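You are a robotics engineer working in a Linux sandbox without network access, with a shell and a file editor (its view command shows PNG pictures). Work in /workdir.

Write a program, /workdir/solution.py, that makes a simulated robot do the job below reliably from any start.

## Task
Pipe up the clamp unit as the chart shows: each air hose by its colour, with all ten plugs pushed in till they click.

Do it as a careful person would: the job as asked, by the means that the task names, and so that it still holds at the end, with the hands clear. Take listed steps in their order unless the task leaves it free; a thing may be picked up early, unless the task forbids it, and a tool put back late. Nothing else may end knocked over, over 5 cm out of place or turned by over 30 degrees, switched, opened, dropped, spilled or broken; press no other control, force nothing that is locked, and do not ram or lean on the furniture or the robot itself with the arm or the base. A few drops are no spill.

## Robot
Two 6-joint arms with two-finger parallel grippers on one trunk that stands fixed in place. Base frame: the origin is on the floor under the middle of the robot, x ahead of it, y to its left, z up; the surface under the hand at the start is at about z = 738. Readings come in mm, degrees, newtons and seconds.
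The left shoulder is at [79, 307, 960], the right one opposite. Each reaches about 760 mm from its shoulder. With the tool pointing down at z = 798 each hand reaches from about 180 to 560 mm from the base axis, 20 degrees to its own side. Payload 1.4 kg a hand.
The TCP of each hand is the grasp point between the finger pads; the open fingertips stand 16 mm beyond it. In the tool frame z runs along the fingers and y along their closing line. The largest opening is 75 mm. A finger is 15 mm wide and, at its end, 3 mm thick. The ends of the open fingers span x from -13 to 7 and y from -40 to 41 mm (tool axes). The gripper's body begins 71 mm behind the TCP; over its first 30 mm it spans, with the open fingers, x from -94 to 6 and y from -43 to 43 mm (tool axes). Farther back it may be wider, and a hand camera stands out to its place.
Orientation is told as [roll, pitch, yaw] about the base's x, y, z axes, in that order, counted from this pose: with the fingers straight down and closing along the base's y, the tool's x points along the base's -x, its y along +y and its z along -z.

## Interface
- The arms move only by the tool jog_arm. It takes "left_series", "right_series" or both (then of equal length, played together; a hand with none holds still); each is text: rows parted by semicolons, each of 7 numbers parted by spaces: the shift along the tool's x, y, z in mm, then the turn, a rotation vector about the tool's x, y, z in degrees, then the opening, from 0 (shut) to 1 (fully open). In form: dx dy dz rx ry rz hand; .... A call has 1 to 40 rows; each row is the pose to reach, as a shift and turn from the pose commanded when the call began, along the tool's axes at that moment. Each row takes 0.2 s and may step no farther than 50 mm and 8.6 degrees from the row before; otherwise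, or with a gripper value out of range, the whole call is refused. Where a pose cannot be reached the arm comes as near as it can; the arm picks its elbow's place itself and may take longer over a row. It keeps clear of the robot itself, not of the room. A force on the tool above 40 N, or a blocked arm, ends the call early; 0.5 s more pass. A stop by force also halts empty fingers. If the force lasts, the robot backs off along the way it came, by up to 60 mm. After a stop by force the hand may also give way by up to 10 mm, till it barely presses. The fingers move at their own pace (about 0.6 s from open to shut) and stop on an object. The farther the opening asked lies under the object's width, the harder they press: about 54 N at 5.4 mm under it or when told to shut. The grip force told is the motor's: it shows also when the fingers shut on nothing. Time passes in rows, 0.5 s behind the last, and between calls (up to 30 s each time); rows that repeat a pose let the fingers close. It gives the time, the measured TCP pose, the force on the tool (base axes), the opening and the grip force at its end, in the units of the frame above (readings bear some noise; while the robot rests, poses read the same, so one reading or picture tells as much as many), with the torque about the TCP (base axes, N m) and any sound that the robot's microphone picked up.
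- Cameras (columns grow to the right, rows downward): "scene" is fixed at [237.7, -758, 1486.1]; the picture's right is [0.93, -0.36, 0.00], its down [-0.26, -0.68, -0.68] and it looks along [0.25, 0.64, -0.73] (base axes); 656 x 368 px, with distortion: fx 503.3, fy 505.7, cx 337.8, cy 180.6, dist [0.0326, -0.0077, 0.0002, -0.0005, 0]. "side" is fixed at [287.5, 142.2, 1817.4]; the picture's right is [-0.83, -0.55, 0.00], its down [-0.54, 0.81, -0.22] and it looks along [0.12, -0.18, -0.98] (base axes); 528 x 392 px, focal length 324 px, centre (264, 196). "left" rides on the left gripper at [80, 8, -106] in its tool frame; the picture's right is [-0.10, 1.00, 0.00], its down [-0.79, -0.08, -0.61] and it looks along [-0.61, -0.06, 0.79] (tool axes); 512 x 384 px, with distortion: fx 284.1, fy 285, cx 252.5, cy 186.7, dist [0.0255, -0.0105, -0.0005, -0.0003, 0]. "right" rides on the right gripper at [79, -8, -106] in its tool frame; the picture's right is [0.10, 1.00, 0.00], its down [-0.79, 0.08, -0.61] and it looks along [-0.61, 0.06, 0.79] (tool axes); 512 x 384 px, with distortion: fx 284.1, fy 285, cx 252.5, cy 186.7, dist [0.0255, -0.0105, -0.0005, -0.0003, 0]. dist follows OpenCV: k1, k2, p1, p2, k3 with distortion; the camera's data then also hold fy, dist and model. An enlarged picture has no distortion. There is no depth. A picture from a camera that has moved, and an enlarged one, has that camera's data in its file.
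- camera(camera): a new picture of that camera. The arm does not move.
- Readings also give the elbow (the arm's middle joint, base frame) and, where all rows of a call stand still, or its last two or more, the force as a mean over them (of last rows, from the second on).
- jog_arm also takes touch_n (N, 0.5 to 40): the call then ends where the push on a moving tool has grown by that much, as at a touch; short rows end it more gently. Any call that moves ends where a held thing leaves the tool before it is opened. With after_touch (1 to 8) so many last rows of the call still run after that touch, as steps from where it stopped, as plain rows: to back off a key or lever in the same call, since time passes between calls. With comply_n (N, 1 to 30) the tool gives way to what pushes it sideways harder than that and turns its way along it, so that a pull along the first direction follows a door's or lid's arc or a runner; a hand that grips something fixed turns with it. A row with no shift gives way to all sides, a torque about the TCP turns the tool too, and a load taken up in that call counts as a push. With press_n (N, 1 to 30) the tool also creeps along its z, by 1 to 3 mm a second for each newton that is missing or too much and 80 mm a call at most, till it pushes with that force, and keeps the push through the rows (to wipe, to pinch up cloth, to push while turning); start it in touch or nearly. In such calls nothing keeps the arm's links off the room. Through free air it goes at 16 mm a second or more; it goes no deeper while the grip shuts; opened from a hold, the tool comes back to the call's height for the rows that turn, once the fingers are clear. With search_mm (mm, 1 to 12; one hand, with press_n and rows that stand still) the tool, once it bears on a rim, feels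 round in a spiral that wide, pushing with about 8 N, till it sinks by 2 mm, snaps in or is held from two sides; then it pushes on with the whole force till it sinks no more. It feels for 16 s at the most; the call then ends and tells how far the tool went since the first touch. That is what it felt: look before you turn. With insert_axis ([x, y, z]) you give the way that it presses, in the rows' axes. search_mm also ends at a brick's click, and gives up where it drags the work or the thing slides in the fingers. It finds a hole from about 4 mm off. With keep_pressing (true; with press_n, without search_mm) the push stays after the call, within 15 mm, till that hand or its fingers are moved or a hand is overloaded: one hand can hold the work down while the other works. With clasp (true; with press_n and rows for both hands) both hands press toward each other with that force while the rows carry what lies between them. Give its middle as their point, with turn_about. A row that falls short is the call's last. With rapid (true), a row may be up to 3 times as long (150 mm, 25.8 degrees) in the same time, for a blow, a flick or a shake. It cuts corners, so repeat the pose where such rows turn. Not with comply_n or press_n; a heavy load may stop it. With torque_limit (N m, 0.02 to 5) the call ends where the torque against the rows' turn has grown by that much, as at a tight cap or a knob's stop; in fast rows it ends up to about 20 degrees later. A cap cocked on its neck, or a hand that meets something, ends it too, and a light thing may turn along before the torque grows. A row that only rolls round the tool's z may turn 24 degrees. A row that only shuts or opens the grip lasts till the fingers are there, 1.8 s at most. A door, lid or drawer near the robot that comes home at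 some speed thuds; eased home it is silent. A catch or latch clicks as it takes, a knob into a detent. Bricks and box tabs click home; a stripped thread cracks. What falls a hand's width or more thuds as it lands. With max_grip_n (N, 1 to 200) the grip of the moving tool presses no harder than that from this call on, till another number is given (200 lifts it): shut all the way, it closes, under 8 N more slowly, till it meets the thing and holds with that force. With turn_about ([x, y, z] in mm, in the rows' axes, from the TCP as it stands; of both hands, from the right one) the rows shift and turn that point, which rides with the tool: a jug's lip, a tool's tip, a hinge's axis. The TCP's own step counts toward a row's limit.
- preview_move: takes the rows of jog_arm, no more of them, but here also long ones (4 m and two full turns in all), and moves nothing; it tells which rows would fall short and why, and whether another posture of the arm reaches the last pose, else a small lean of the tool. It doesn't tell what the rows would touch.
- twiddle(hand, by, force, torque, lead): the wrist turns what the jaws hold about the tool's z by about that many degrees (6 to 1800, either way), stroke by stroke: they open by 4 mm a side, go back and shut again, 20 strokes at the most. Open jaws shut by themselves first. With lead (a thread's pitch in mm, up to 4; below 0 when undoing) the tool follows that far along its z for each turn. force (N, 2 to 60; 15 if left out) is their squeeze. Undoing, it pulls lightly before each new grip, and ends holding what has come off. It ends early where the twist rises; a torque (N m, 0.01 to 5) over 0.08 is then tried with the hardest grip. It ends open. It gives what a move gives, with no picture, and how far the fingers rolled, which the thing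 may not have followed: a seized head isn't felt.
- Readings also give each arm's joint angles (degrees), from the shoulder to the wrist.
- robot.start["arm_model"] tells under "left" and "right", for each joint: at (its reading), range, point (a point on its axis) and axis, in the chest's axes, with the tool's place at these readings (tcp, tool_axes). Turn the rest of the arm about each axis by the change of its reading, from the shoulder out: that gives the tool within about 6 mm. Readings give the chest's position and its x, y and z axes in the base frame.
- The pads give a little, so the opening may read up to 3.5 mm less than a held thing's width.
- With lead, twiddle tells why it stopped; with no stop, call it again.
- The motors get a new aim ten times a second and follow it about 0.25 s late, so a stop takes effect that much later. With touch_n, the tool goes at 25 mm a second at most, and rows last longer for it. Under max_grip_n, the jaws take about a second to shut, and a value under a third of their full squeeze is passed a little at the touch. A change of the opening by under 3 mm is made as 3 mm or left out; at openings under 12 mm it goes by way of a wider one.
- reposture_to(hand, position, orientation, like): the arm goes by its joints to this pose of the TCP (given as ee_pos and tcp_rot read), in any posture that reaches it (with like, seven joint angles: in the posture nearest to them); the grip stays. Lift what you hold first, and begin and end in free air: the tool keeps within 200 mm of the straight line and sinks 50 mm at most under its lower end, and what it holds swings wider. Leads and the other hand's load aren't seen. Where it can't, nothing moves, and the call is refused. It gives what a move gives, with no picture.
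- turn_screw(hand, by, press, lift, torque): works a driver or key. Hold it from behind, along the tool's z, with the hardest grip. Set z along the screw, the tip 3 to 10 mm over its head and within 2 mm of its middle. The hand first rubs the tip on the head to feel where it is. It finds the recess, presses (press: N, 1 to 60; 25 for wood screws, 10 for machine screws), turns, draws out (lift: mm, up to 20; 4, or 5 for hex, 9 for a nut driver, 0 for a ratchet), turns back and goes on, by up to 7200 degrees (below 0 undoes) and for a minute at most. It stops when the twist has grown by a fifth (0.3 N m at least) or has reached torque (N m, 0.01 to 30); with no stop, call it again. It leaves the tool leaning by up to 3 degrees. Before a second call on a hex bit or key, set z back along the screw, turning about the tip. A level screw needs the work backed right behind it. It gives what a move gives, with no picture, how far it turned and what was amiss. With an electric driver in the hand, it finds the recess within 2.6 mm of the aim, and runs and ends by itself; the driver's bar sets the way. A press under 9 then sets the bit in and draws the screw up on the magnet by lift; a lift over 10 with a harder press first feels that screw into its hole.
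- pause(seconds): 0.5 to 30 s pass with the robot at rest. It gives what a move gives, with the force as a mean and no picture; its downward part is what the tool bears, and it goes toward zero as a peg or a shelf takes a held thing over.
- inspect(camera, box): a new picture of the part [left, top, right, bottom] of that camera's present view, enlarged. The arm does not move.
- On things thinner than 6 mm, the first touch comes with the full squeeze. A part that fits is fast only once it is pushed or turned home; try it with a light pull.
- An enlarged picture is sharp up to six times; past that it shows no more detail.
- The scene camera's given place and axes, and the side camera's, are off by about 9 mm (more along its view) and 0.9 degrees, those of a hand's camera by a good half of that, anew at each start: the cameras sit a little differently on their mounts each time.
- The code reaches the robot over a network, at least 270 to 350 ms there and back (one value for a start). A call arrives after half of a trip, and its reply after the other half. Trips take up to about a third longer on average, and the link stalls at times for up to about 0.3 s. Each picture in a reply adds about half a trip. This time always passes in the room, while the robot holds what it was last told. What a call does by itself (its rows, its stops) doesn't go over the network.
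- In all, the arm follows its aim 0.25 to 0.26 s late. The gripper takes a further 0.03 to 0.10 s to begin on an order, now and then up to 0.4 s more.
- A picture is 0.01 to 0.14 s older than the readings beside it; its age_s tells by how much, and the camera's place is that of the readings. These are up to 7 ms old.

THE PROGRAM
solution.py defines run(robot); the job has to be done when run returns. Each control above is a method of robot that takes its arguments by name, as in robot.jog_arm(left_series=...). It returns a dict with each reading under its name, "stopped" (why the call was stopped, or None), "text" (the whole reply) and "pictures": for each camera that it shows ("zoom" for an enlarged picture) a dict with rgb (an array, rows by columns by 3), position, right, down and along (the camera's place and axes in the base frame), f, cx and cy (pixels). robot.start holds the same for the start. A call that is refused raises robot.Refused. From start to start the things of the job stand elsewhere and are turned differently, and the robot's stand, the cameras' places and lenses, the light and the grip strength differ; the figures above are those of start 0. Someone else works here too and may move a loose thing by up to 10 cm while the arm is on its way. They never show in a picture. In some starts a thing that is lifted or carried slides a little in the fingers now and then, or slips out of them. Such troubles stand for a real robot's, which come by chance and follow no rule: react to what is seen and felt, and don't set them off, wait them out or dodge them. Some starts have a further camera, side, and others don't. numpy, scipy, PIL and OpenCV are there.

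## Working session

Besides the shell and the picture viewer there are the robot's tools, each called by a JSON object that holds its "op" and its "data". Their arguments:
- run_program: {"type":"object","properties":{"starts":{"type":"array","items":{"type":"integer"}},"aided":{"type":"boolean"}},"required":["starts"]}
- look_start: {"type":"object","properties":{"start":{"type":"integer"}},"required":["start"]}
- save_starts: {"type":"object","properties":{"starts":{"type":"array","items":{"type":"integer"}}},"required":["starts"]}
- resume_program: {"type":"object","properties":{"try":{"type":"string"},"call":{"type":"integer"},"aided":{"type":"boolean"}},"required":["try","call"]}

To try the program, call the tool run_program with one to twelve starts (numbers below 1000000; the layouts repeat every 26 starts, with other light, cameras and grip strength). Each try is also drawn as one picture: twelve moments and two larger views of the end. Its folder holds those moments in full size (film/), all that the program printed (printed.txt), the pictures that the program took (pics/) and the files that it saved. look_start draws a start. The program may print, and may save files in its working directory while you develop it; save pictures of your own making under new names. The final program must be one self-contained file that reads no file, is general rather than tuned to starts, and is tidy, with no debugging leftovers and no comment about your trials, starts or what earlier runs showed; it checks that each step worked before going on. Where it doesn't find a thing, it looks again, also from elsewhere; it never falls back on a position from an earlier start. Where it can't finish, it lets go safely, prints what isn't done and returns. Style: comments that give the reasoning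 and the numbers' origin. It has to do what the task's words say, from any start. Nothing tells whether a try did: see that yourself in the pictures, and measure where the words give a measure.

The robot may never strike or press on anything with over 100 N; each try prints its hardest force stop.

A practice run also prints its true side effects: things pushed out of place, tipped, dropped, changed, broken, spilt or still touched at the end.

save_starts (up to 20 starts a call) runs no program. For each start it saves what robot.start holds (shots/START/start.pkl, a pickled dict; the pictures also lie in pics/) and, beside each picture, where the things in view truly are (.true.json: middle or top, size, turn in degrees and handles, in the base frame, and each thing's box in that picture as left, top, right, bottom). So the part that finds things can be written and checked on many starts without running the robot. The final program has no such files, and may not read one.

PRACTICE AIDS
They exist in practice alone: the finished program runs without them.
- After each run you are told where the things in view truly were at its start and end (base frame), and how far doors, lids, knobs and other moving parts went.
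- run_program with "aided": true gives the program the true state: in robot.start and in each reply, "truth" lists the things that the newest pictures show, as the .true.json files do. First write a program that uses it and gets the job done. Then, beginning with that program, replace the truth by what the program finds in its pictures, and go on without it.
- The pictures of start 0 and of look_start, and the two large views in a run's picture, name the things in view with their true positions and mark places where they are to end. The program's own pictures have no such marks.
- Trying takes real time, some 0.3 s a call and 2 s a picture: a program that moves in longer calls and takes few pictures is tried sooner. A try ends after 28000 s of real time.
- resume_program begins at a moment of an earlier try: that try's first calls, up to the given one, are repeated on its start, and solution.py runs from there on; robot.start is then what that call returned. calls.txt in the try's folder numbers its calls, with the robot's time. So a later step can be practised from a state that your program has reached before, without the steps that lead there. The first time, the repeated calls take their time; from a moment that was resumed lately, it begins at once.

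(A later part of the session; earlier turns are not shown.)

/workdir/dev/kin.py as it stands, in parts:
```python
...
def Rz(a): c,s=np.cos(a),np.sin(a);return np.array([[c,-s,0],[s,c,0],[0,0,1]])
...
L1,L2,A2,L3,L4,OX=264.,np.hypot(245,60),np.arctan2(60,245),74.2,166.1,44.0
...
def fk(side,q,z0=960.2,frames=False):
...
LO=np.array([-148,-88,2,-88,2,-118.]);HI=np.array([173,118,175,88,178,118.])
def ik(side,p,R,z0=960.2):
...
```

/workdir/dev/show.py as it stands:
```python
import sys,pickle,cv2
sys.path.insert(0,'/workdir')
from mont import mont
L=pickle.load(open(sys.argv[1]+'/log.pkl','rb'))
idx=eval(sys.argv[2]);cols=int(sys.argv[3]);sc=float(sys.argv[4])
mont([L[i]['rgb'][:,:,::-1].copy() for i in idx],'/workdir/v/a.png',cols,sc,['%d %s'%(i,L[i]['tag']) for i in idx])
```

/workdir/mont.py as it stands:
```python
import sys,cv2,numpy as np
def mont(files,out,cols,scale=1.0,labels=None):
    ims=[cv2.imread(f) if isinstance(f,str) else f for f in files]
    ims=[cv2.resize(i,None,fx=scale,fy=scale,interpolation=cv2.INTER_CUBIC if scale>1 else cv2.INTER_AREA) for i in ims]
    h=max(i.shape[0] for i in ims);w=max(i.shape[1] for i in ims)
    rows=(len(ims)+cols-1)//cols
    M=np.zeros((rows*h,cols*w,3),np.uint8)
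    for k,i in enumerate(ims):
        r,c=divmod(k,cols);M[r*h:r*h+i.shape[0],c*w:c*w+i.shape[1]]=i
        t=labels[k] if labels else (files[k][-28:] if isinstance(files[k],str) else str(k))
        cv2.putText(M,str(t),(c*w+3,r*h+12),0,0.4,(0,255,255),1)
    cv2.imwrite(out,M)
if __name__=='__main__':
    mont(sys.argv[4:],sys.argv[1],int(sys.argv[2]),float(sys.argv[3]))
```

View /workdir/v/a.png

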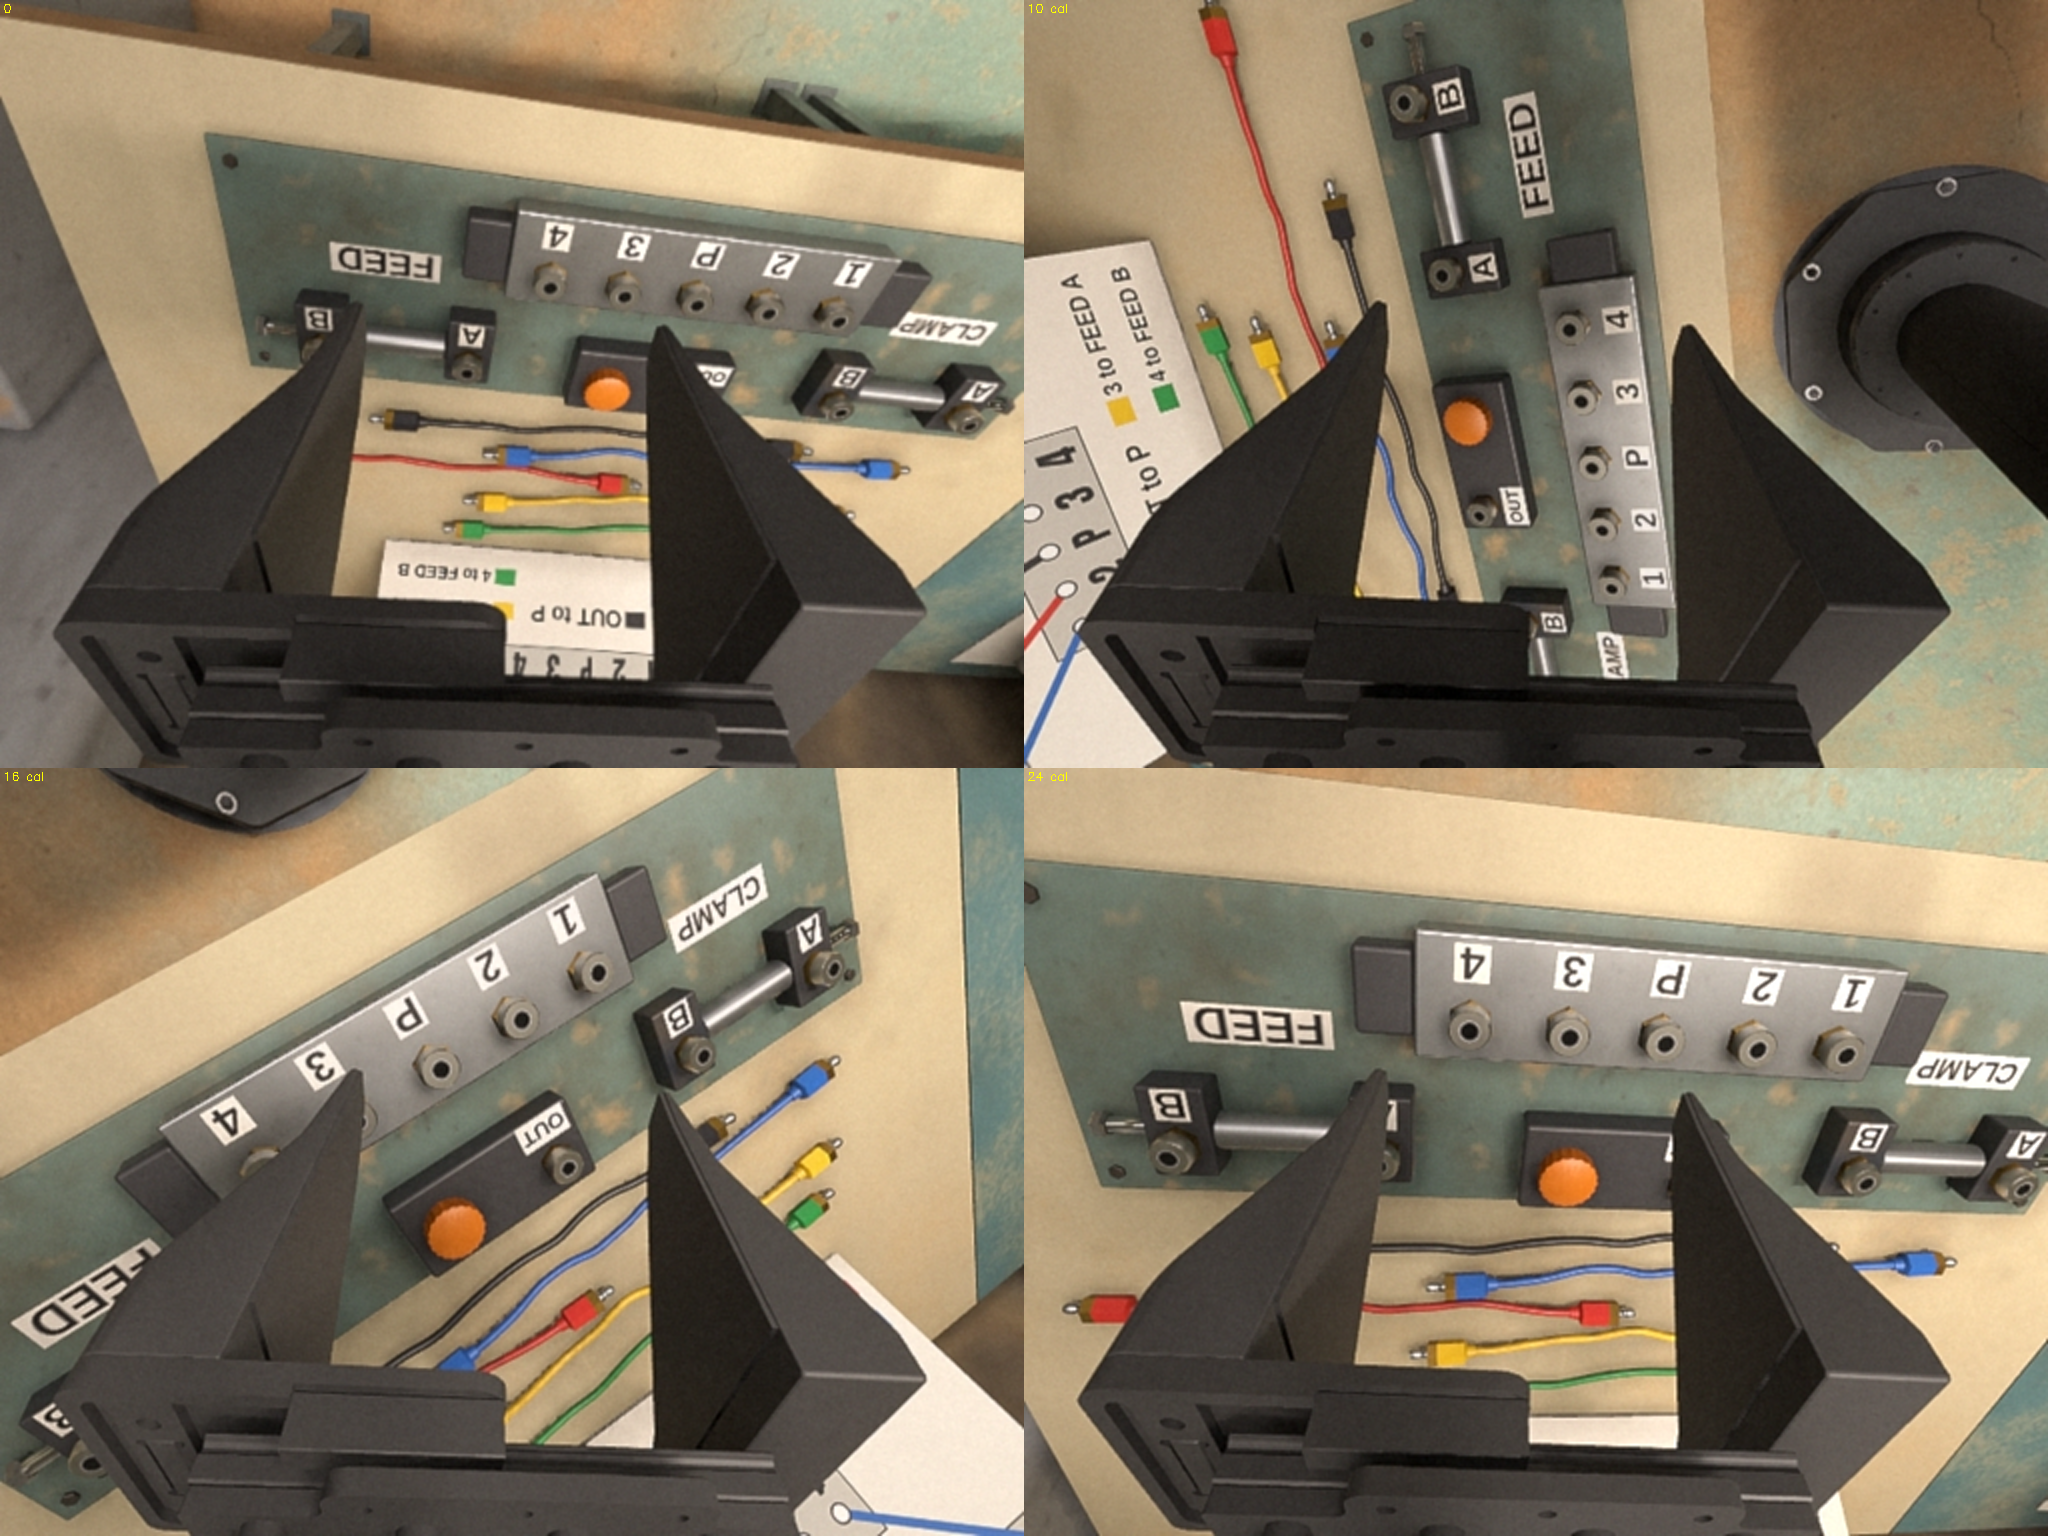

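```bash
cd /workdir; cat > dev/ba0.py <<'E'
import pickle,numpy as np,cv2
from kin import *
from scipy.optimize import least_squares
np.set_printoptions(precision=1,suppress=True,linewidth=200)
L=pickle.load(open('/workdir/runs/005_start0/log.pkl','rb'))
O={0:((0,0),dict(h4=(549,288),h3=(624,294),hP=(696,301),h2=(769,309),h1=(838,316),hFA=(467,371),hCB=(842,410),hCA=(970,422),L4=(557,237),L3=(634,245),LP=(707,254),L2=(782,263),L1=(853,273),FEED=(386,263),CLAMP=(944,329),LFB=(319,319),LFA=(470,334),LCB=(850,378),LCA=(982,391),knob=(607,392),bFR=(230,160),bBR=(264,356),cBR=(250,365),cBL=(978,438),blaR=(370,418),bluR=(483,453),bluL=(911,470),redL=(641,485),yelR=(464,501),greR=(443,528),blaL=(813,452),chR=(385,541))),
10:((1024,0),dict(h4=(1569,329),h3=(1580,401),hP=(1591,467),h2=(1601,529),h1=(1611,586),hFA=(1441,276),hFB=(1404,102),hO=(1479,515),L4=(1619,320),L3=(1628,391),LP=(1636,457),L2=(1645,520),L1=(1653,579),FEED=(1528,155),LFB=(1449,96),LFA=(1484,268),LO=(1516,506),LCB=(1554,622),knob=(1466,423),bBR=(1367,39),cBR=(1348,23),blaR=(1328,179),greR=(1203,303),yelR=(1256,315),bluR=(1329,319),chR=(1150,241))),
16:((0,768),dict(h1=(594,974),h2=(520,1020),hP=(441,1069),hO=(568,1168),hCB=(702,1056),hCA=(832,968),L1=(566,920),L2=(488,966),LP=(406,1016),L3=(320,1067),L4=(227,1121),CLAMP=(717,908),LO=(541,1128),LCB=(679,1018),LCA=(811,932),knob=(456,1230),bBR=(70,1497),cBL=(861,982),cBR=(66,1518),bluL=(839,1058),yelL=(843,1140),greL=(834,1191),redL=(612,1291),blaL=(734,1115))),
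24:((1024,768),dict(h4=(1469,1030),h3=(1569,1037),hP=(1665,1043),h2=(1757,1049),h1=(1846,1055),hFB=(1168,1158),hCB=(1862,1182),hCA=(2022,1188),L4=(1472,964),L3=(1573,971),LP=(1670,978),L2=(1763,986),L1=(1852,993),FEED=(1257,1025),CLAMP=(1968,1071),LFB=(1169,1105),LCB=(1868,1138),LCA=(2027,1144),knob=(1567,1181),bFR=(1030,892),bBR=(1117,1171),cBR=(1099,1187),cBL=(2028,1214),redR=(1063,1308),bluR=(1426,1287),bluL=(1957,1262),redL=(1636,1314),yelR=(1410,1353)))}
import json
T={}
th=[t for t in json.load(open('/workdir/shots/0/pics/000_scene.true.json'))['things'] if 'plug' in t['name']]
for c in 'bla blu red yel gre'.split():
    a,b=sorted([np.array(t['centre']) for t in th if t['name'][:3]==c],key=lambda p:p[1]);d=(b-a)/np.linalg.norm(b-a)
    T[c+'R']=a-20*d;T[c+'L']=b+20*d
names=sorted({n for o in O.values() for n in o[1]}-set(T))
obs=[];init={}
for k,(i,(off,d)) in enumerate(O.items()):
    p=L[i];C=np.c_[p['right'],p['down'],p['along']]
    print(p['f'],p['cx'],p['cy'])
    for n,uv in d.items():
        uv=(np.array(uv)-off+.5)/2-.5
        xy=cv2.undistortPoints(uv.reshape(1,1,2),np.array([[p['f'],0,p['cx']],[0,p.get('fy',p['f']),p['cy']],[0,0,1]]),p.get('dist',np.zeros(5))).ravel()
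        obs.append((k,n,xy));r=C@[*xy,1];init[n]=p['position']+r*(760-p['position'][2])/r[2]
V=list(O)
def res(x):
    P=dict(zip(names,x[24:].reshape(-1,3)));P.update(T);out=[]
    cams=[(L[i]['position']+x[6*k:6*k+3],Rot.from_rotvec(x[6*k+3:6*k+6],degrees=True).as_matrix()@np.c_[L[i]['right'],L[i]['down'],L[i]['along']]) for k,i in enumerate(V)]
    for k,n,xy in obs:
        c=cams[k][1].T@(P[n]-cams[k][0]);out+=list((c[:2]/c[2]-xy)*284)
    return np.array(out)
s=least_squares(res,np.r_[np.zeros(24),np.ravel([init[n] for n in names])],loss='soft_l1')
print(s.x[:24].reshape(4,6),s.fun.std())
P=dict(zip(names,s.x[24:].reshape(-1,3)))
d=P['h1']-P['h4'];yaw=np.arctan2(-d[0],d[1]);print(P['hP'],np.degrees(yaw))
for n in names:print(n,Rz(-yaw)@(P[n]-[*P['hP'][:2],738]))
E
cd dev; python3 ba0.py
```

```text
284.1 252.5 186.7
287.7 252.2 186.5
287.7 252.2 186.5
287.7 252.2 186.5
[[-11.2   0.   -5.8  -0.1  -3.9  -1.1]
 [-13.8  -0.8  -2.4   1.3  -4.2  -0.7]
 [-12.8   4.1  -3.9  -0.9  -3.5  -0.8]
 [-10.5  -0.7  -6.3   0.   -4.   -1.2]] 0.33474331221681086
[ 411.9 -150.4  766.2] -3.372459752844926
CLAMP [ 11.8 190.3   4.6]
FEED [  15.3 -198.     4.3]
L1 [-29.4  91.8  19.8]
L2 [-29.   45.8  18.6]
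L3 [-28.5 -48.1  20.3]
L4 [-29.  -94.9  23.7]
LCA [ 49.3 237.   20.5]
LCB [ 50.7 135.6  20.6]
LFA [  50.5 -137.5   22.6]
LFB [  50.8 -236.9   25.3]
LO [61.5 33.6 22.5]
LP [-28.4  -1.4  18.6]
bBR [ 106.1 -283.9    5.1]
bFR [ -37.2 -285.3    1.9]
cBL [106.1 281.2  11.3]
cBR [ 117.5 -295.9    4. ]
chR [ 336.  -194.2    7. ]
h1 [-1.8 92.2 30.1]
h2 [-0.8 46.8 29. ]
h3 [ -0.4 -47.5  30.8]
h4 [ -1.8 -95.   35.8]
hCA [ 73.  238.9  30.2]
hCB [ 76.3 138.9  27.7]
hFA [  78.3 -136.6   28.6]
hFB [  74.6 -237.7   35.9]
hO [86.7 35.  32.9]
hP [ 0.   0.  28.2]
knob [ 82.4 -36.   30. ]
```

```bash
cd /workdir; cat > dev/ba1.py <<'E'
import pickle,numpy as np,cv2,sys
from kin import *
from scipy.optimize import least_squares
from scipy.sparse import lil_matrix
sys.path.insert(0,'/workdir');from mont import mont
np.set_printoptions(precision=2,suppress=True,linewidth=200)
L=pickle.load(open('/workdir/runs/005_start0/log.pkl','rb'))
M={}
for n,y in zip('12P34',(93,46.5,0,-46.5,-93)):M['h'+n]=[0,y,30];M['L'+n]=[-29,y,20]
for n,y in zip(['CA','CB','FA','FB'],(237,137,-137,-237)):M['h'+n]=[76,y,31];M['L'+n]=[50.5,y,22]
M.update(hO=[86.5,35,32],LO=[61.5,34,22.5],CLAMP=[14,192,4],FEED=[14,-196,4],knob=[82,-36,31],bBR=[106,-284,5],bFR=[-37,-284,5],bBL=[106,284,5],bFL=[-37,284,5])
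M={k:np.array(v,float) for k,v in M.items()}
half={n:((7,7) if n[0]=='h' else (9,9) if n[0]=='b' else (19,19) if n=='knob' else (15,42) if n in('CLAMP','FEED') else (11,19) if n=='LO' else (12,12)) for n in M}
B=Rz(np.radians(-3.37));b=np.array([411.9,-150.4,738])
S=.25
def proj(p,pose,P):
    c=(P-pose[0])@pose[1];return c[...,:2]/c[...,2:]*p['f']+[p['cx'],p['cy']]
def rect(p,pose,c,hx,hy):
    X,Y=np.meshgrid(np.arange(-hx,hx+1e-6,S),np.arange(-hy,hy+1e-6,S),indexing='ij')
    uv=proj(p,pose,c+np.stack([-X,-Y,0*X],-1)).astype(np.float32)-OFF
    return cv2.remap(p['g'],uv[...,0],uv[...,1],cv2.INTER_CUBIC,borderMode=cv2.BORDER_REPLICATE)
OFF=0.5
def inside(p,pose,n):
    h=half[n];uv=proj(p,pose,M[n]+np.array([[h[0]*i,h[1]*j,0] for i in(-1,1) for j in(-1,1)]));H,W=p['g'].shape
    return (uv>0).all() and (uv<[W,H]).all()
for p in L:p['g']=cv2.cvtColor(p['rgb'],cv2.COLOR_RGB2GRAY).astype(np.float32)
def rep(p,corr=True):
    C=np.c_[p['right'],p['down'],p['along']];u,s,v=np.linalg.svd(C);C=u@v;t=p['position']
    if corr:C=Rot.from_rotvec([0,-4,-1],degrees=True).as_matrix()@C;t=t+[-11,0,-5]
    return (B.T@(t-b),B.T@C)
def upd(pose,x):return (pose[0]+x[:3],Rot.from_rotvec(x[3:],degrees=True).as_matrix()@pose[1])
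views=[[i,i+1] for i,p in enumerate(L) if p['tag']=='cal']+[[i for i,p in enumerate(L) if p['tag']=='scene']]
poses=[rep(L[v[0]],L[v[0]]['cam']=='right') for v in views]
k={v[0]:j for j,v in enumerate(views)}
poses[k[10]]=(lambda q:(q[0]+B.T@[-13.8,-.8,-2.4],B.T@Rot.from_rotvec([1.3,-4.2,-.7],degrees=True).as_matrix()@B@q[1]))(rep(L[10],False))
T={}
for n in M:
    if n[0]=='h':
        a=np.arange(-7,7.01,S);T[n]=cv2.GaussianBlur((np.hypot(*np.meshgrid(a,a))>4).astype(np.float32),(0,0),1.5)
    elif n[0]=='b':
        a=np.arange(-9,9.01,S);T[n]=cv2.GaussianBlur((np.hypot(*np.meshgrid(a,a))>4.5).astype(np.float32),(0,0),1.5)
    else:
        i=16 if n in('CLAMP','LCA','LCB') else 10
        T[n]=rect(L[i],poses[k[i]],M[n],*half[n])
def match(p,pose,n,r):
    I=rect(p,pose,M[n],half[n][0]+r,half[n][1]+r);c=cv2.matchTemplate(I,T[n],cv2.TM_CCOEFF_NORMED)
    i,j=np.unravel_index(c.argmax(),c.shape)
    if not(0<i<len(c)-1 and 0<j<len(c)-1):return 0,None
    f=lambda a,b,d:(a-d)/(2*(a-2*b+d))
    d=np.array([i+f(*c[i-1:i+2,j]),j+f(*c[i,j-1:j+2])])*S-r
    return c[i,j],proj(p,pose,M[n]-[*d,0])
def pnp(pose,obs,sc):
    def f(x):
        q=upd(pose,x);return np.r_[np.ravel([(proj(L[i],q,M[n])-uv)*290/L[i]['f'] for i,n,uv in obs]),x*[.05,.05,.05,.2,.2,.2]*sc]
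    s=least_squares(f,np.zeros(6),loss='cauchy',f_scale=sc);return upd(pose,s.x)
def getobs(j,r,th):
    o=[]
    for i in views[j]:
        for n in M:
            if inside(L[i],poses[j],n):
                c,uv=match(L[i],poses[j],n,r)
                if c>th:o.append((i,n,uv))
    return o
for j in range(len(views)):
    for r,sc in((30,6),(20,3),(8,1.5),(4,1)):
        o=getobs(j,r,.7)
        if len(o)>3:poses[j]=pnp(poses[j],o,sc)
names=list(M)
for it in range(4):
    obs=[(j,*o) for j in range(len(views)) for o in getobs(j,(6,4,2,2)[it],(.7,.75,.8,.8)[it])]
    cnt=np.bincount([o[0] for o in obs],minlength=len(views));obs=[o for o in obs if cnt[o[0]]>=9]
    J=np.array([o[0] for o in obs]);N=np.array([names.index(o[2]) for o in obs]);F=np.array([L[o[1]]['f'] for o in obs])
    xy=np.array([(o[3]-[L[o[1]]['cx'],L[o[1]]['cy']]) for o in obs]);nv=len(views)
    P0=np.array([M[n] for n in names]);t0=np.array([q[0] for q in poses]);C0=np.array([q[1] for q in poses])
    def f(x):
        v=x[:6*nv].reshape(-1,6);P=P0+x[6*nv:].reshape(-1,3);C=Rot.from_rotvec(v[:,3:],degrees=True).as_matrix()@C0
        c=np.einsum('ni,nij->nj',P[N]-(t0+v[:,:3])[J],C[J]);return np.r_[(c[:,:2]/c[:,2:]*F[:,None]-xy).ravel(),x[6*nv:]*.02,x[:6*nv]*1e-4]
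    s=least_squares(f,np.zeros(6*nv+3*len(names)),loss='soft_l1',f_scale=.3,max_nfev=30)
    poses=[upd(q,s.x[6*j:6*j+6]) for j,q in enumerate(poses)]
    for n,d in zip(names,s.x[6*nv:].reshape(-1,3)):M[n]=M[n]+d
    r=s.fun[:2*len(obs)].reshape(-1,2);print(cnt,np.median(np.abs(r)),r[F<400].mean(0),r[F>400].mean(0))
    for n in names:
        if n[0] in 'hb':continue
        w=[((L[o[1]]['f']/np.linalg.norm(poses[o[0]][0]-M[n])),rect(L[o[1]],poses[o[0]],M[n],*half[n])) for o,e in zip(obs,r) if o[2]==n and np.abs(e).max()<1]
        w=sorted(w,key=lambda a:-a[0])[:10];T[n]=np.median([a[1] for a in w],0).astype(np.float32)
d=M['hCA']-M['hFB'];yaw=np.arctan2(-d[0],d[1])
for n in names:print(n,Rz(-yaw)@(M[n]-[*M['hP'][:2],0]),(N==names.index(n)).sum())
pickle.dump((M,T,half,views,poses,cnt,obs),open('ba1.pkl','wb'))
mont([cv2.cvtColor(np.clip(T[n],0,255).astype(np.uint8),cv2.COLOR_GRAY2BGR) for n in names if n[0] not in 'hb'],'/workdir/v/a.png',5,1)
E
cd dev; time timeout 500 python3 ba1.py
```

```text
[22 23 25 26 27 22 17 24 20 19 14 24 24 23 22 24 22 26 19 20 14 23 24 28 26 28 18  5 15 15 21 20  8 10 15 24 27 24 17] 0.052378741912136206 [-0.07 -0.01] [0.07 0.01]
[18 24 27 27 28 22 17 28 21 18 15 26 22 17 22 22 22 28 18 19 20 22 22 31 28 33 22  1 23 15 25 22  7 14 20 25 26 23 18] 0.04657420373644783 [-0.07 -0.02] [0.07 0.02]
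[15 24 26 27 27 16 17 28 21 18 14 26 21 17 20 22 20 24 17 18 19 21 22 30 24 33 20  0 18 13 23 20  2 14 17 20 24 20 18] 0.04341456746469774 [-0.07 -0.02] [0.07 0.02]
[15 24 26 27 27 17 17 28 21 18 14 26 21 17 20 22 20 24 17 18 19 21 22 30 24 33 20  0 18 13 23 20  2 14 17 20 24 20 18] 0.043348393184420075 [-0.07 -0.02] [0.07 0.01]
h1 [ 0.02 92.63 32.99] 33
L1 [-26.11  93.9   19.7 ] 29
h2 [ 0.   46.32 32.82] 50
L2 [-26.44  47.55  19.48] 34
hP [ 0.    0.   32.61] 56
LP [-26.91   1.21  19.28] 44
h3 [  0.02 -46.33  32.44] 46
L3 [-27.24 -45.22  19.09] 46
h4 [  0.02 -92.69  32.26] 36
L4 [-27.64 -91.64  18.88] 37
hCA [ 75.56 236.48  33.59] 14
LCA [ 46.72 234.2   20.28] 17
hCB [ 75.5  135.84  33.22] 27
LCB [ 46.87 136.33  19.88] 33
hFA [  75.58 -136.08   32.24] 27
LFA [  51.74 -136.39   18.87] 27
hFB [  75.56 -236.89   31.86] 12
LFB [  51.07 -236.84   18.51] 19
hO [87.63 35.21 32.79] 42
LO [64.3  34.88 19.51] 50
CLAMP [ 11.7  193.11  -0.97] 18
FEED [  15.59 -195.64   -2.58] 20
knob [ 82.54 -36.41  29.83] 28
bBR [ 108.02 -284.24   -1.97] 10
bFR [ -37.   -284.25   -2.04] 4
bBL [107.94 283.72   0.2 ] 9
bFL [-36.94 283.77   0.23] 7
real	0m28.581s
user	0m34.499s
sys	0m2.066s
```

View /workdir/v/a.png

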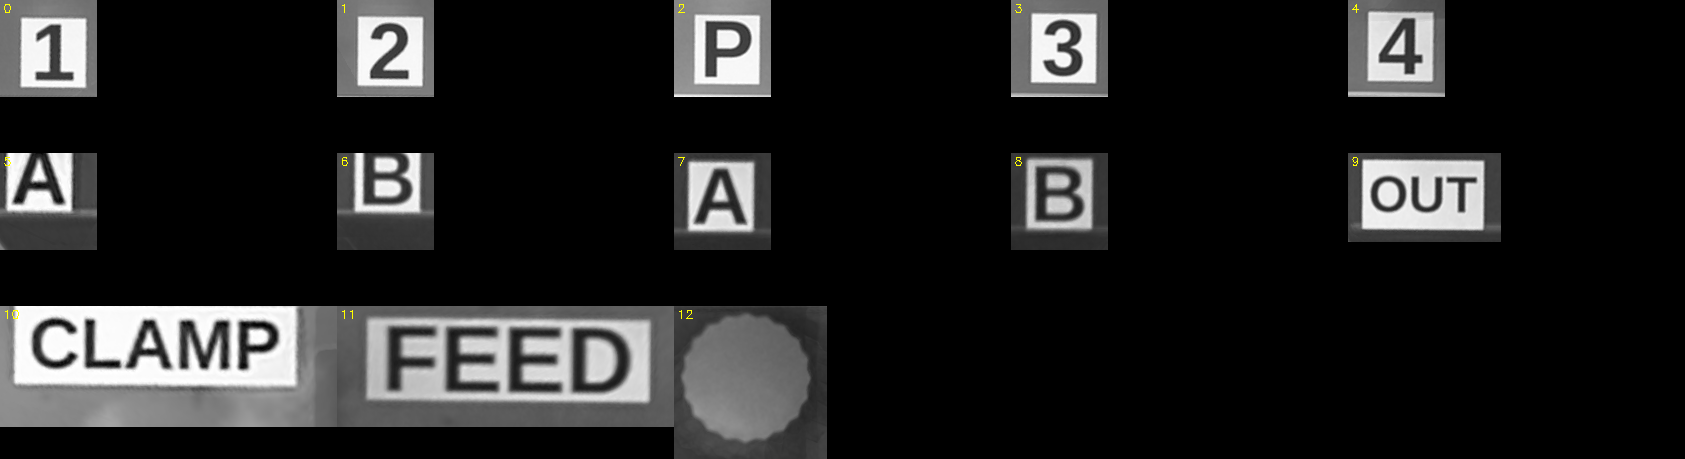

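```bash
cd /workdir; python3 - <<'E'
s=open('dev/ba1.py').read()
s=s[:s.index("for j in range(len(views)):\n    for r,sc")]
s+='''
M,T,half,views,poses,cnt,obs=pickle.load(open('ba1.pkl','rb'))
H=35.5
nom={'h1':(0,92),'h2':(0,46),'hP':(0,0),'h3':(0,-46),'h4':(0,-92),'hCA':(75,235),'hCB':(75,135),'hFA':(75,-135),'hFB':(75,-235),'hO':(87,35)}
A=np.array([M[n] for n in nom]);Bn=np.array([[*v,H] for v in nom.values()])
Ra=Rot.align_vectors(Bn-Bn.mean(0),A-A.mean(0))[0].as_matrix();sc=np.linalg.norm(Bn-Bn.mean(0))/np.linalg.norm(A-A.mean(0))
tf=lambda P:Ra@(P-A.mean(0))*sc+Bn.mean(0)
M={n:tf(v) for n,v in M.items()};poses=[(tf(t),Ra@C) for t,C in poses]
def best(n,hx,hy,c=None):
    w=[((L[o[1]]['f']/np.linalg.norm(poses[o[0]][0]-M[n])),rect(L[o[1]],poses[o[0]],M[n] if c is None else c,hx,hy)) for o in obs if o[2]==n]
    w=sorted(w,key=lambda a:-a[0])[:6];return np.median([a[1]/np.percentile(a[1],95) for a in w],0).astype(np.float32)
ims=[];TT={}
for n in M:
    if n[0]=='L' or n in('CLAMP','FEED'):
        hx,hy=half[n][0]+6,half[n][1]+4;I=best(n,hx,hy)
        _,lab,stt,_=cv2.connectedComponentsWithStats((I>.75).astype(np.uint8));a=stt[1+stt[1:,4].argmax()]
        c=M[n]+[hx-(a[1]+(a[3]-1)/2)*S,hy-(a[0]+(a[2]-1)/2)*S,0];print(n,c,a[3]*S,a[2]*S)
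        M[n]=c
        TT[n]=best(n,12,half[n][1],np.r_[np.round(c[:2]*2)/2,c[2]]);ims.append(TT[n])
    else:
        print(n,M[n])
ims.append(best('hP',14,14));ims.append(best('bBR',14,14))
mont([cv2.cvtColor(np.clip(i*230,0,255).astype(np.uint8),cv2.COLOR_GRAY2BGR) for i in ims],'/workdir/v/a.png',5,1)
pickle.dump((M,TT,views,poses,cnt),open('ba2.pkl','wb'))
'''
open('dev/ba2.py','w').write(s)
E
cd dev; timeout 500 python3 ba2.py
cat > armfit.py <<'E'
import pickle,numpy as np
from kin import *
from scipy.optimize import least_squares
np.set_printoptions(precision=2,suppress=True,linewidth=200)
L=pickle.load(open('/workdir/runs/005_start0/log.pkl','rb'))
M,TT,views,poses,cnt=pickle.load(open('ba2.pkl','rb'))
D=[(L[v[0]],q) for v,q,c in zip(views[:-1],poses,cnt) if c>=12]
rv=lambda x:Rot.from_rotvec(x,degrees=True).as_matrix()
def model(x,p):
    o=4+(12 if p['side']=='left' else 0)
    C=np.c_[p['right'],p['down'],p['along']];pm,Rm=p['mp'],p['mR'];ct=Rm.T@(p['position']-pm)+x[o+6:o+9];Ct=rv(x[o+9:o+12])@Rm.T@C
    P,R=fk(p['side'],ik(p['side'],pm,Rm)+x[o:o+6]);return P+R@ct,R@Ct
def f(x):
    B=Rz(np.radians(x[3]));out=[]
    for p,(t,C) in D:
        a,A=model(x,p);out+=[*(B@t+x[:3]-a),*Rot.from_matrix(B@C@A.T).as_rotvec(degrees=True)*3]
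    return np.r_[out,x[4:]*.05]
s=least_squares(f,np.r_[412,-150,738,-3.4,np.zeros(24)])
print(s.x[:4],s.x[4:16],s.x[16:],sep='\n')
r=s.fun[:6*len(D)].reshape(-1,6)/[1,1,1,3,3,3]
for (p,_),e in zip(D,r):print(p['q'],e)
print(r.std(0))
E
python3 armfit.py
```

```text
h1 [ 0.   92.05 35.52]
L1 [-26.96  92.01  22.35] 17.25 16.25
h2 [-0.01 46.06 35.52]
L2 [-27.03  45.99  22.31] 17.25 16.25
hP [-0.01  0.07 35.49]
LP [-26.99  -0.02  22.27] 17.25 16.25
h3 [  0.01 -45.93  35.48]
L3 [-27.07 -45.87  22.25] 17.25 16.25
h4 [  0.01 -91.96  35.48]
L4 [-26.96 -91.97  22.22] 17.25 16.25
hCA [ 75.   234.88  35.51]
LCA [ 52.47 234.95  22.34] 17.0 16.0
hCB [ 74.94 134.95  35.51]
LCB [ 52.37 134.89  22.3 ] 17.0 16.25
hFA [  75.04 -135.03   35.53]
LFA [  52.6  -135.02   22.28] 17.25 16.0
hFB [  75.03 -235.13   35.52]
LFB [  52.45 -235.13   22.29] 17.25 16.25
hO [86.99 35.04 35.44]
LO [64.44 35.04 22.28] 17.0 30.0
CLAMP [ 16.93 194.94   1.43] 20.5 70.25
FEED [  16.94 -195.06    1.24] 20.25 70.25
knob [ 81.94 -36.08  32.77]
bBR [ 107.22 -282.26    2.07]
bFR [ -36.77 -282.29    2.15]
bBL [107.11 281.66   2.16]
bFL [-36.74 281.7    2.34]
[ 416.9  -143.74  737.29   -1.37]
[ 1.72 -0.09  0.62 -3.62  0.78 -0.64  3.9  -0.5  -1.57 -0.41 -0.43  1.69]
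[-2.18  0.4   0.84  0.46 -0.31  1.97  3.42 -2.41 -1.28 -0.   -0.35  0.42]
[ 19.6  29.9  90.8  59.5  86.7 -42.8] [ 0.62 -2.01  0.61 -0.3   0.23 -0.26]
[ 18.4  14.1  94.7  58.3  95.8 -88.4] [-0.77  0.97 -0.43  0.02  0.07  0.16]
[ 34.6  19.7  98.2  62.7 116.2 -29.3] [-0.21 -0.63 -0.31 -0.02  0.06 -0.25]
[ 34.9  16.5 102.4  70.  121.5 -15.6] [ 0.27 -0.01 -0.83  0.15 -0.05 -0.38]
[ 21.9  10.1 100.7  70.  114.5 -47.5] [-0.7   0.57 -0.02 -0.04  0.02 -0.  ]
[ 12.5 -14.1 141.4  29.4 102.9 -46.9] [ 0.13 -0.28  0.05 -0.05  0.02  0.23]
[  8.3  15.9 105.8  56.5  98.3 -29.3] [-0.63  0.14  0.41  0.02 -0.11  0.2 ]
[ 5.8 29.2 90.7 65.6 61.8 36.5] [-0.05  0.48  0.09 -0.09 -0.23  0.27]
[ 20.6  31.   85.9  65.5  99.8 101.3] [ 0.6  -0.61  0.22  0.25  0.1  -0.17]
[16.8 42.6 71.4 72.3 84.2 98.5] [-0.52  0.77 -0.34  0.01 -0.25  0.01]
[ -3.6  10.7 132.8  13.7  73.2  88.5] [-0.14  0.06  0.86  0.25 -0.02  0.17]
[ 8.4 32.5 81.2 76.1 84.5  9.5] [ 0.43 -0.65 -0.12  0.16 -0.22 -0.35]
[ 9.6 32.4 84.  68.  75.7 64.2] [ 0.71 -1.1   0.04 -0.1   0.05 -0.13]
[-1.3 42.1 74.  78.  67.3 49. ] [ 0.5  -0.73 -0.   -0.05 -0.39 -0.21]
[ 23.7  13.1 114.6  43.7  99.5  77.8] [ 0.06 -0.62  0.19  0.09  0.29  0.02]
[23.2 32.7 69.7 78.8 80.9 84.7] [-1.61  1.08 -0.91 -0.19 -0.08  0.21]
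[ -1.   17.7 118.6  33.8  67.7  47. ] [ 0.4   0.36  0.8  -0.02  0.18  0.13]
[ 24.8   3.6 124.   36.7  93.   54.6] [-0.23 -0.18  0.18  0.01  0.25  0.16]
[13.5 47.8 67.1 76.5 80.  65.5] [-0.34  0.67 -0.94 -0.05 -0.32  0.16]
[  6.7  13.7 118.4  36.   76.3  59.5] [ 0.02  0.39  0.68 -0.06  0.18  0.17]
[ 24.9   6.8 118.8  32.8  69.1  81.8] [ 0.77 -0.52 -0.71 -0.38  0.11 -0.1 ]
[ 27.7  35.3  87.5  62.4 102.1  22.3] [ 0.54 -0.3  -0.69  0.15 -0.04 -0.39]
[ 8.1 23.2 87.8 66.3 78.8 88.6] [-0.6   1.29  0.28 -0.08  0.05  0.23]
[ 2.  33.4 85.  73.2 61.3 24.1] [ 0.4   0.78  0.28 -0.1  -0.25  0.13]
[ 12.9  -6.4 142.3  20.1  77.7  28.6] [ 0.32 -0.85  0.59 -0.1   0.16 -0.  ]
[15.2 19.7 92.4 70.2 80.2 34. ] [ 0.03 -0.35  0.22  0.02 -0.08 -0.16]
[ 57.3  58.3  41.   74.3 104.   24. ] [-2.08  0.13 -0.86 -0.08  0.11 -0.23]
[ 25.7  48.8  57.1  75.6  78.1 -59.5] [ 0.64 -0.32  1.2  -0.19 -0.13  0.31]
[37.7 17.9 92.1 63.4 85.9  2.7] [-0.01  0.37 -0.27 -0.21  0.09  0.04]
[39.3 28.2 81.7 61.3 81.4 68.3] [ 0.57  1.03  0.19 -0.11 -0.11  0.06]
[ 44.   42.2  72.2  49.1  82.5 104.9] [ 1.24  0.88  0.48 -0.07  0.05 -0.01]
[ 37.2  24.4  95.4  47.3  87.2 -18.9] [ 0.21 -0.54 -0.2   0.04  0.11  0.1 ]
[41.8 35.4 80.8 51.1 85.9 -2.1] [ 0.29  0.38  0.38  0.07 -0.01  0.04]
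[46.5 56.2 49.1 61.4 82.6 43.1] [ 0.11  0.92  0.12  0.13 -0.04  0.01]
[30.9 52.9 51.5 74.8 59.7 52.7] [-0.54 -1.68 -0.06 -0.04 -0.13 -0.19]
[46.1 52.  58.9 54.9 74.3 52.8] [-0.43  0.11 -1.18  0.2   0.18 -0.12]
[0.65 0.77 0.55 0.14 0.16 0.19]
```

```bash
cd /workdir/dev; cat > armfit2.py <<'E'
import pickle,numpy as np,re
from kin import *
from scipy.optimize import least_squares
np.set_printoptions(precision=2,suppress=True,linewidth=200)
L=pickle.load(open('/workdir/runs/005_start0/log.pkl','rb'))
M,TT,views,poses,cnt=pickle.load(open('ba2.pkl','rb'))
def grav(side,q):
    p,R,F=fk(side,q,frames=True);P=[f[0] for f in F]
    m=[(1,1.47,(P[1]+P[2])/2),(2,1.,(P[2]+P[3])/2),(3,.47,P[4]),(4,.4,P[4]+R[:,2]*35),(5,.7,P[4]+R[:,2]*95+R[:,0]*12)]
    return np.array([sum(np.cross(c-F[j][0],[0,0,-9.81e-3*k])@F[j][1] for l,k,c in m if l>=j) for j in range(6)])
D=[]
for v,q,c in zip(views[:-1],poses,cnt):
    p=L[v[0]];p['dir']=np.clip((p['q']-L[v[0]-1]['q'])/.4,-1,1);p['tau']=grav(p['side'],p['q'])
    if c>=12:D.append((p,q))
rv=lambda x:Rot.from_rotvec(x,degrees=True).as_matrix()
K=30
for p,_ in D[:6]:print(p['mR'].T@(p['position']-p['mp']),ik(p['side'],p['mp'],p['mR'])-p['q'])
def model(x,p):
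    y=x[4+(K if p['side']=='left' else 0):][:K]
    C=np.c_[p['right'],p['down'],p['along']];pm,Rm=p['mp'],p['mR'];ct=Rm.T@(p['position']-pm)+y[6:9];Ct=rv(y[9:12])@Rm.T@C
    g=np.tanh(p['tau']/T0)
    P,R=fk(p['side'],ik(p['side'],pm,Rm)+y[:6]+y[12:18]*p['dir']*(1-abs(g))+y[18:24]*p['tau']+y[24:30]*g);return P+R@ct,R@Ct
def f(x):
    B=Rz(np.radians(x[3]));out=[]
    for p,(t,C) in D:
        a,A=model(x,p);e=Rot.from_matrix(B@C@A.T).as_rotvec(degrees=True);out+=[*(B@(t+C[:,2]*250)+x[:3]-a-A[:,2]*250),*e*3]
    return np.r_[out,x[4:]*np.tile(np.r_[[.05]*12,[.5]*18],2)]
for T0 in(.02,.2):
    s=least_squares(f,np.r_[412,-150,738,-3.4,np.zeros(2*K)])
    print(s.x[:4],s.x[4:].reshape(-1,6),sep='\n')
    r=s.fun[:6*len(D)].reshape(-1,6)/[1,1,1,3,3,3]
    print(r.std(0))
print(np.array([p['tau'] for p,_ in D[:5]]))
E
timeout 300 python3 armfit2.py; cd ..;python3 dev/show.py runs/005_start0 "[i for i,p in enumerate(L) if p['tag'] in('fing','fingz')][:12]" 4 1
```

```text
[  78.59   -6.41 -106.98] [-0.01 -0.05  0.1  -0.16 -0.03  0.04]
[  79.17   -6.65 -107.12] [ 0.06  0.04  0.05 -0.07  0.03  0.1 ]
[  78.87   -6.42 -106.54] [ 0.03  0.03  0.04 -0.02 -0.   -0.08]
[  79.16   -6.67 -106.62] [ 0.08  0.08  0.02 -0.    0.01  0.04]
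[  78.94   -6.45 -106.96] [-0.    0.06 -0.04 -0.06 -0.06 -0.01]
[  78.54   -6.38 -106.62] [-0.06 -0.11  0.05  0.01 -0.07 -0.03]
[ 416.65 -143.57  739.02   -1.23]
[[ 1.65 -0.48 -0.39 -3.29  0.67 -0.76]
 [ 4.27 -0.43 -1.75 -0.36 -0.37  1.65]
 [-0.13  0.    0.    0.01 -0.73 -0.13]
 [-0.    0.04  0.15  0.44  0.26  0.01]
 [-0.   -0.   -0.   -0.04  0.05  0.07]
 [-2.09  0.22 -1.29  0.74 -0.54  2.69]
 [ 3.67 -1.37 -1.85  0.07 -0.48  0.96]
 [-0.12  0.   -0.    0.65 -0.84 -0.24]
 [ 0.    0.02  0.36 -0.47 -0.23  0.07]
 [-0.    0.   -0.01  0.24  0.27 -0.  ]]
[0.48 0.5  0.5  0.12 0.14 0.1 ]
[ 416.71 -143.41  739.72   -1.19]
[[ 1.66 -0.45 -0.57 -3.16  0.69 -0.95]
 [ 4.34 -0.06 -2.03 -0.35 -0.39  1.8 ]
 [-0.17 -0.   -0.   -0.07 -0.28 -0.1 ]
 [ 0.    0.03  0.16  0.19  0.17  0.09]
 [ 0.   -0.   -0.01  0.07  0.04  0.42]
 [-2.11  0.03 -1.52  0.72 -0.39  2.64]
 [ 3.72 -1.67 -1.77  0.07 -0.35  0.82]
 [-0.1  -0.   -0.    0.06 -0.28 -0.17]
 [ 0.    0.02  0.4  -0.66 -0.79 -0.02]
 [-0.    0.   -0.02  0.43  0.49 -0.12]]
[0.48 0.42 0.49 0.1  0.12 0.09]
[[ 0.    9.1   4.83 -0.07 -0.01 -0.  ]
 [ 0.    7.61  5.53  0.43 -0.16  0.02]
 [ 0.    7.76  4.88 -0.09 -0.38  0.03]
 [ 0.    7.02  4.59 -0.36 -0.43  0.04]
 [ 0.    6.5   5.   -0.08 -0.38  0.02]]
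```

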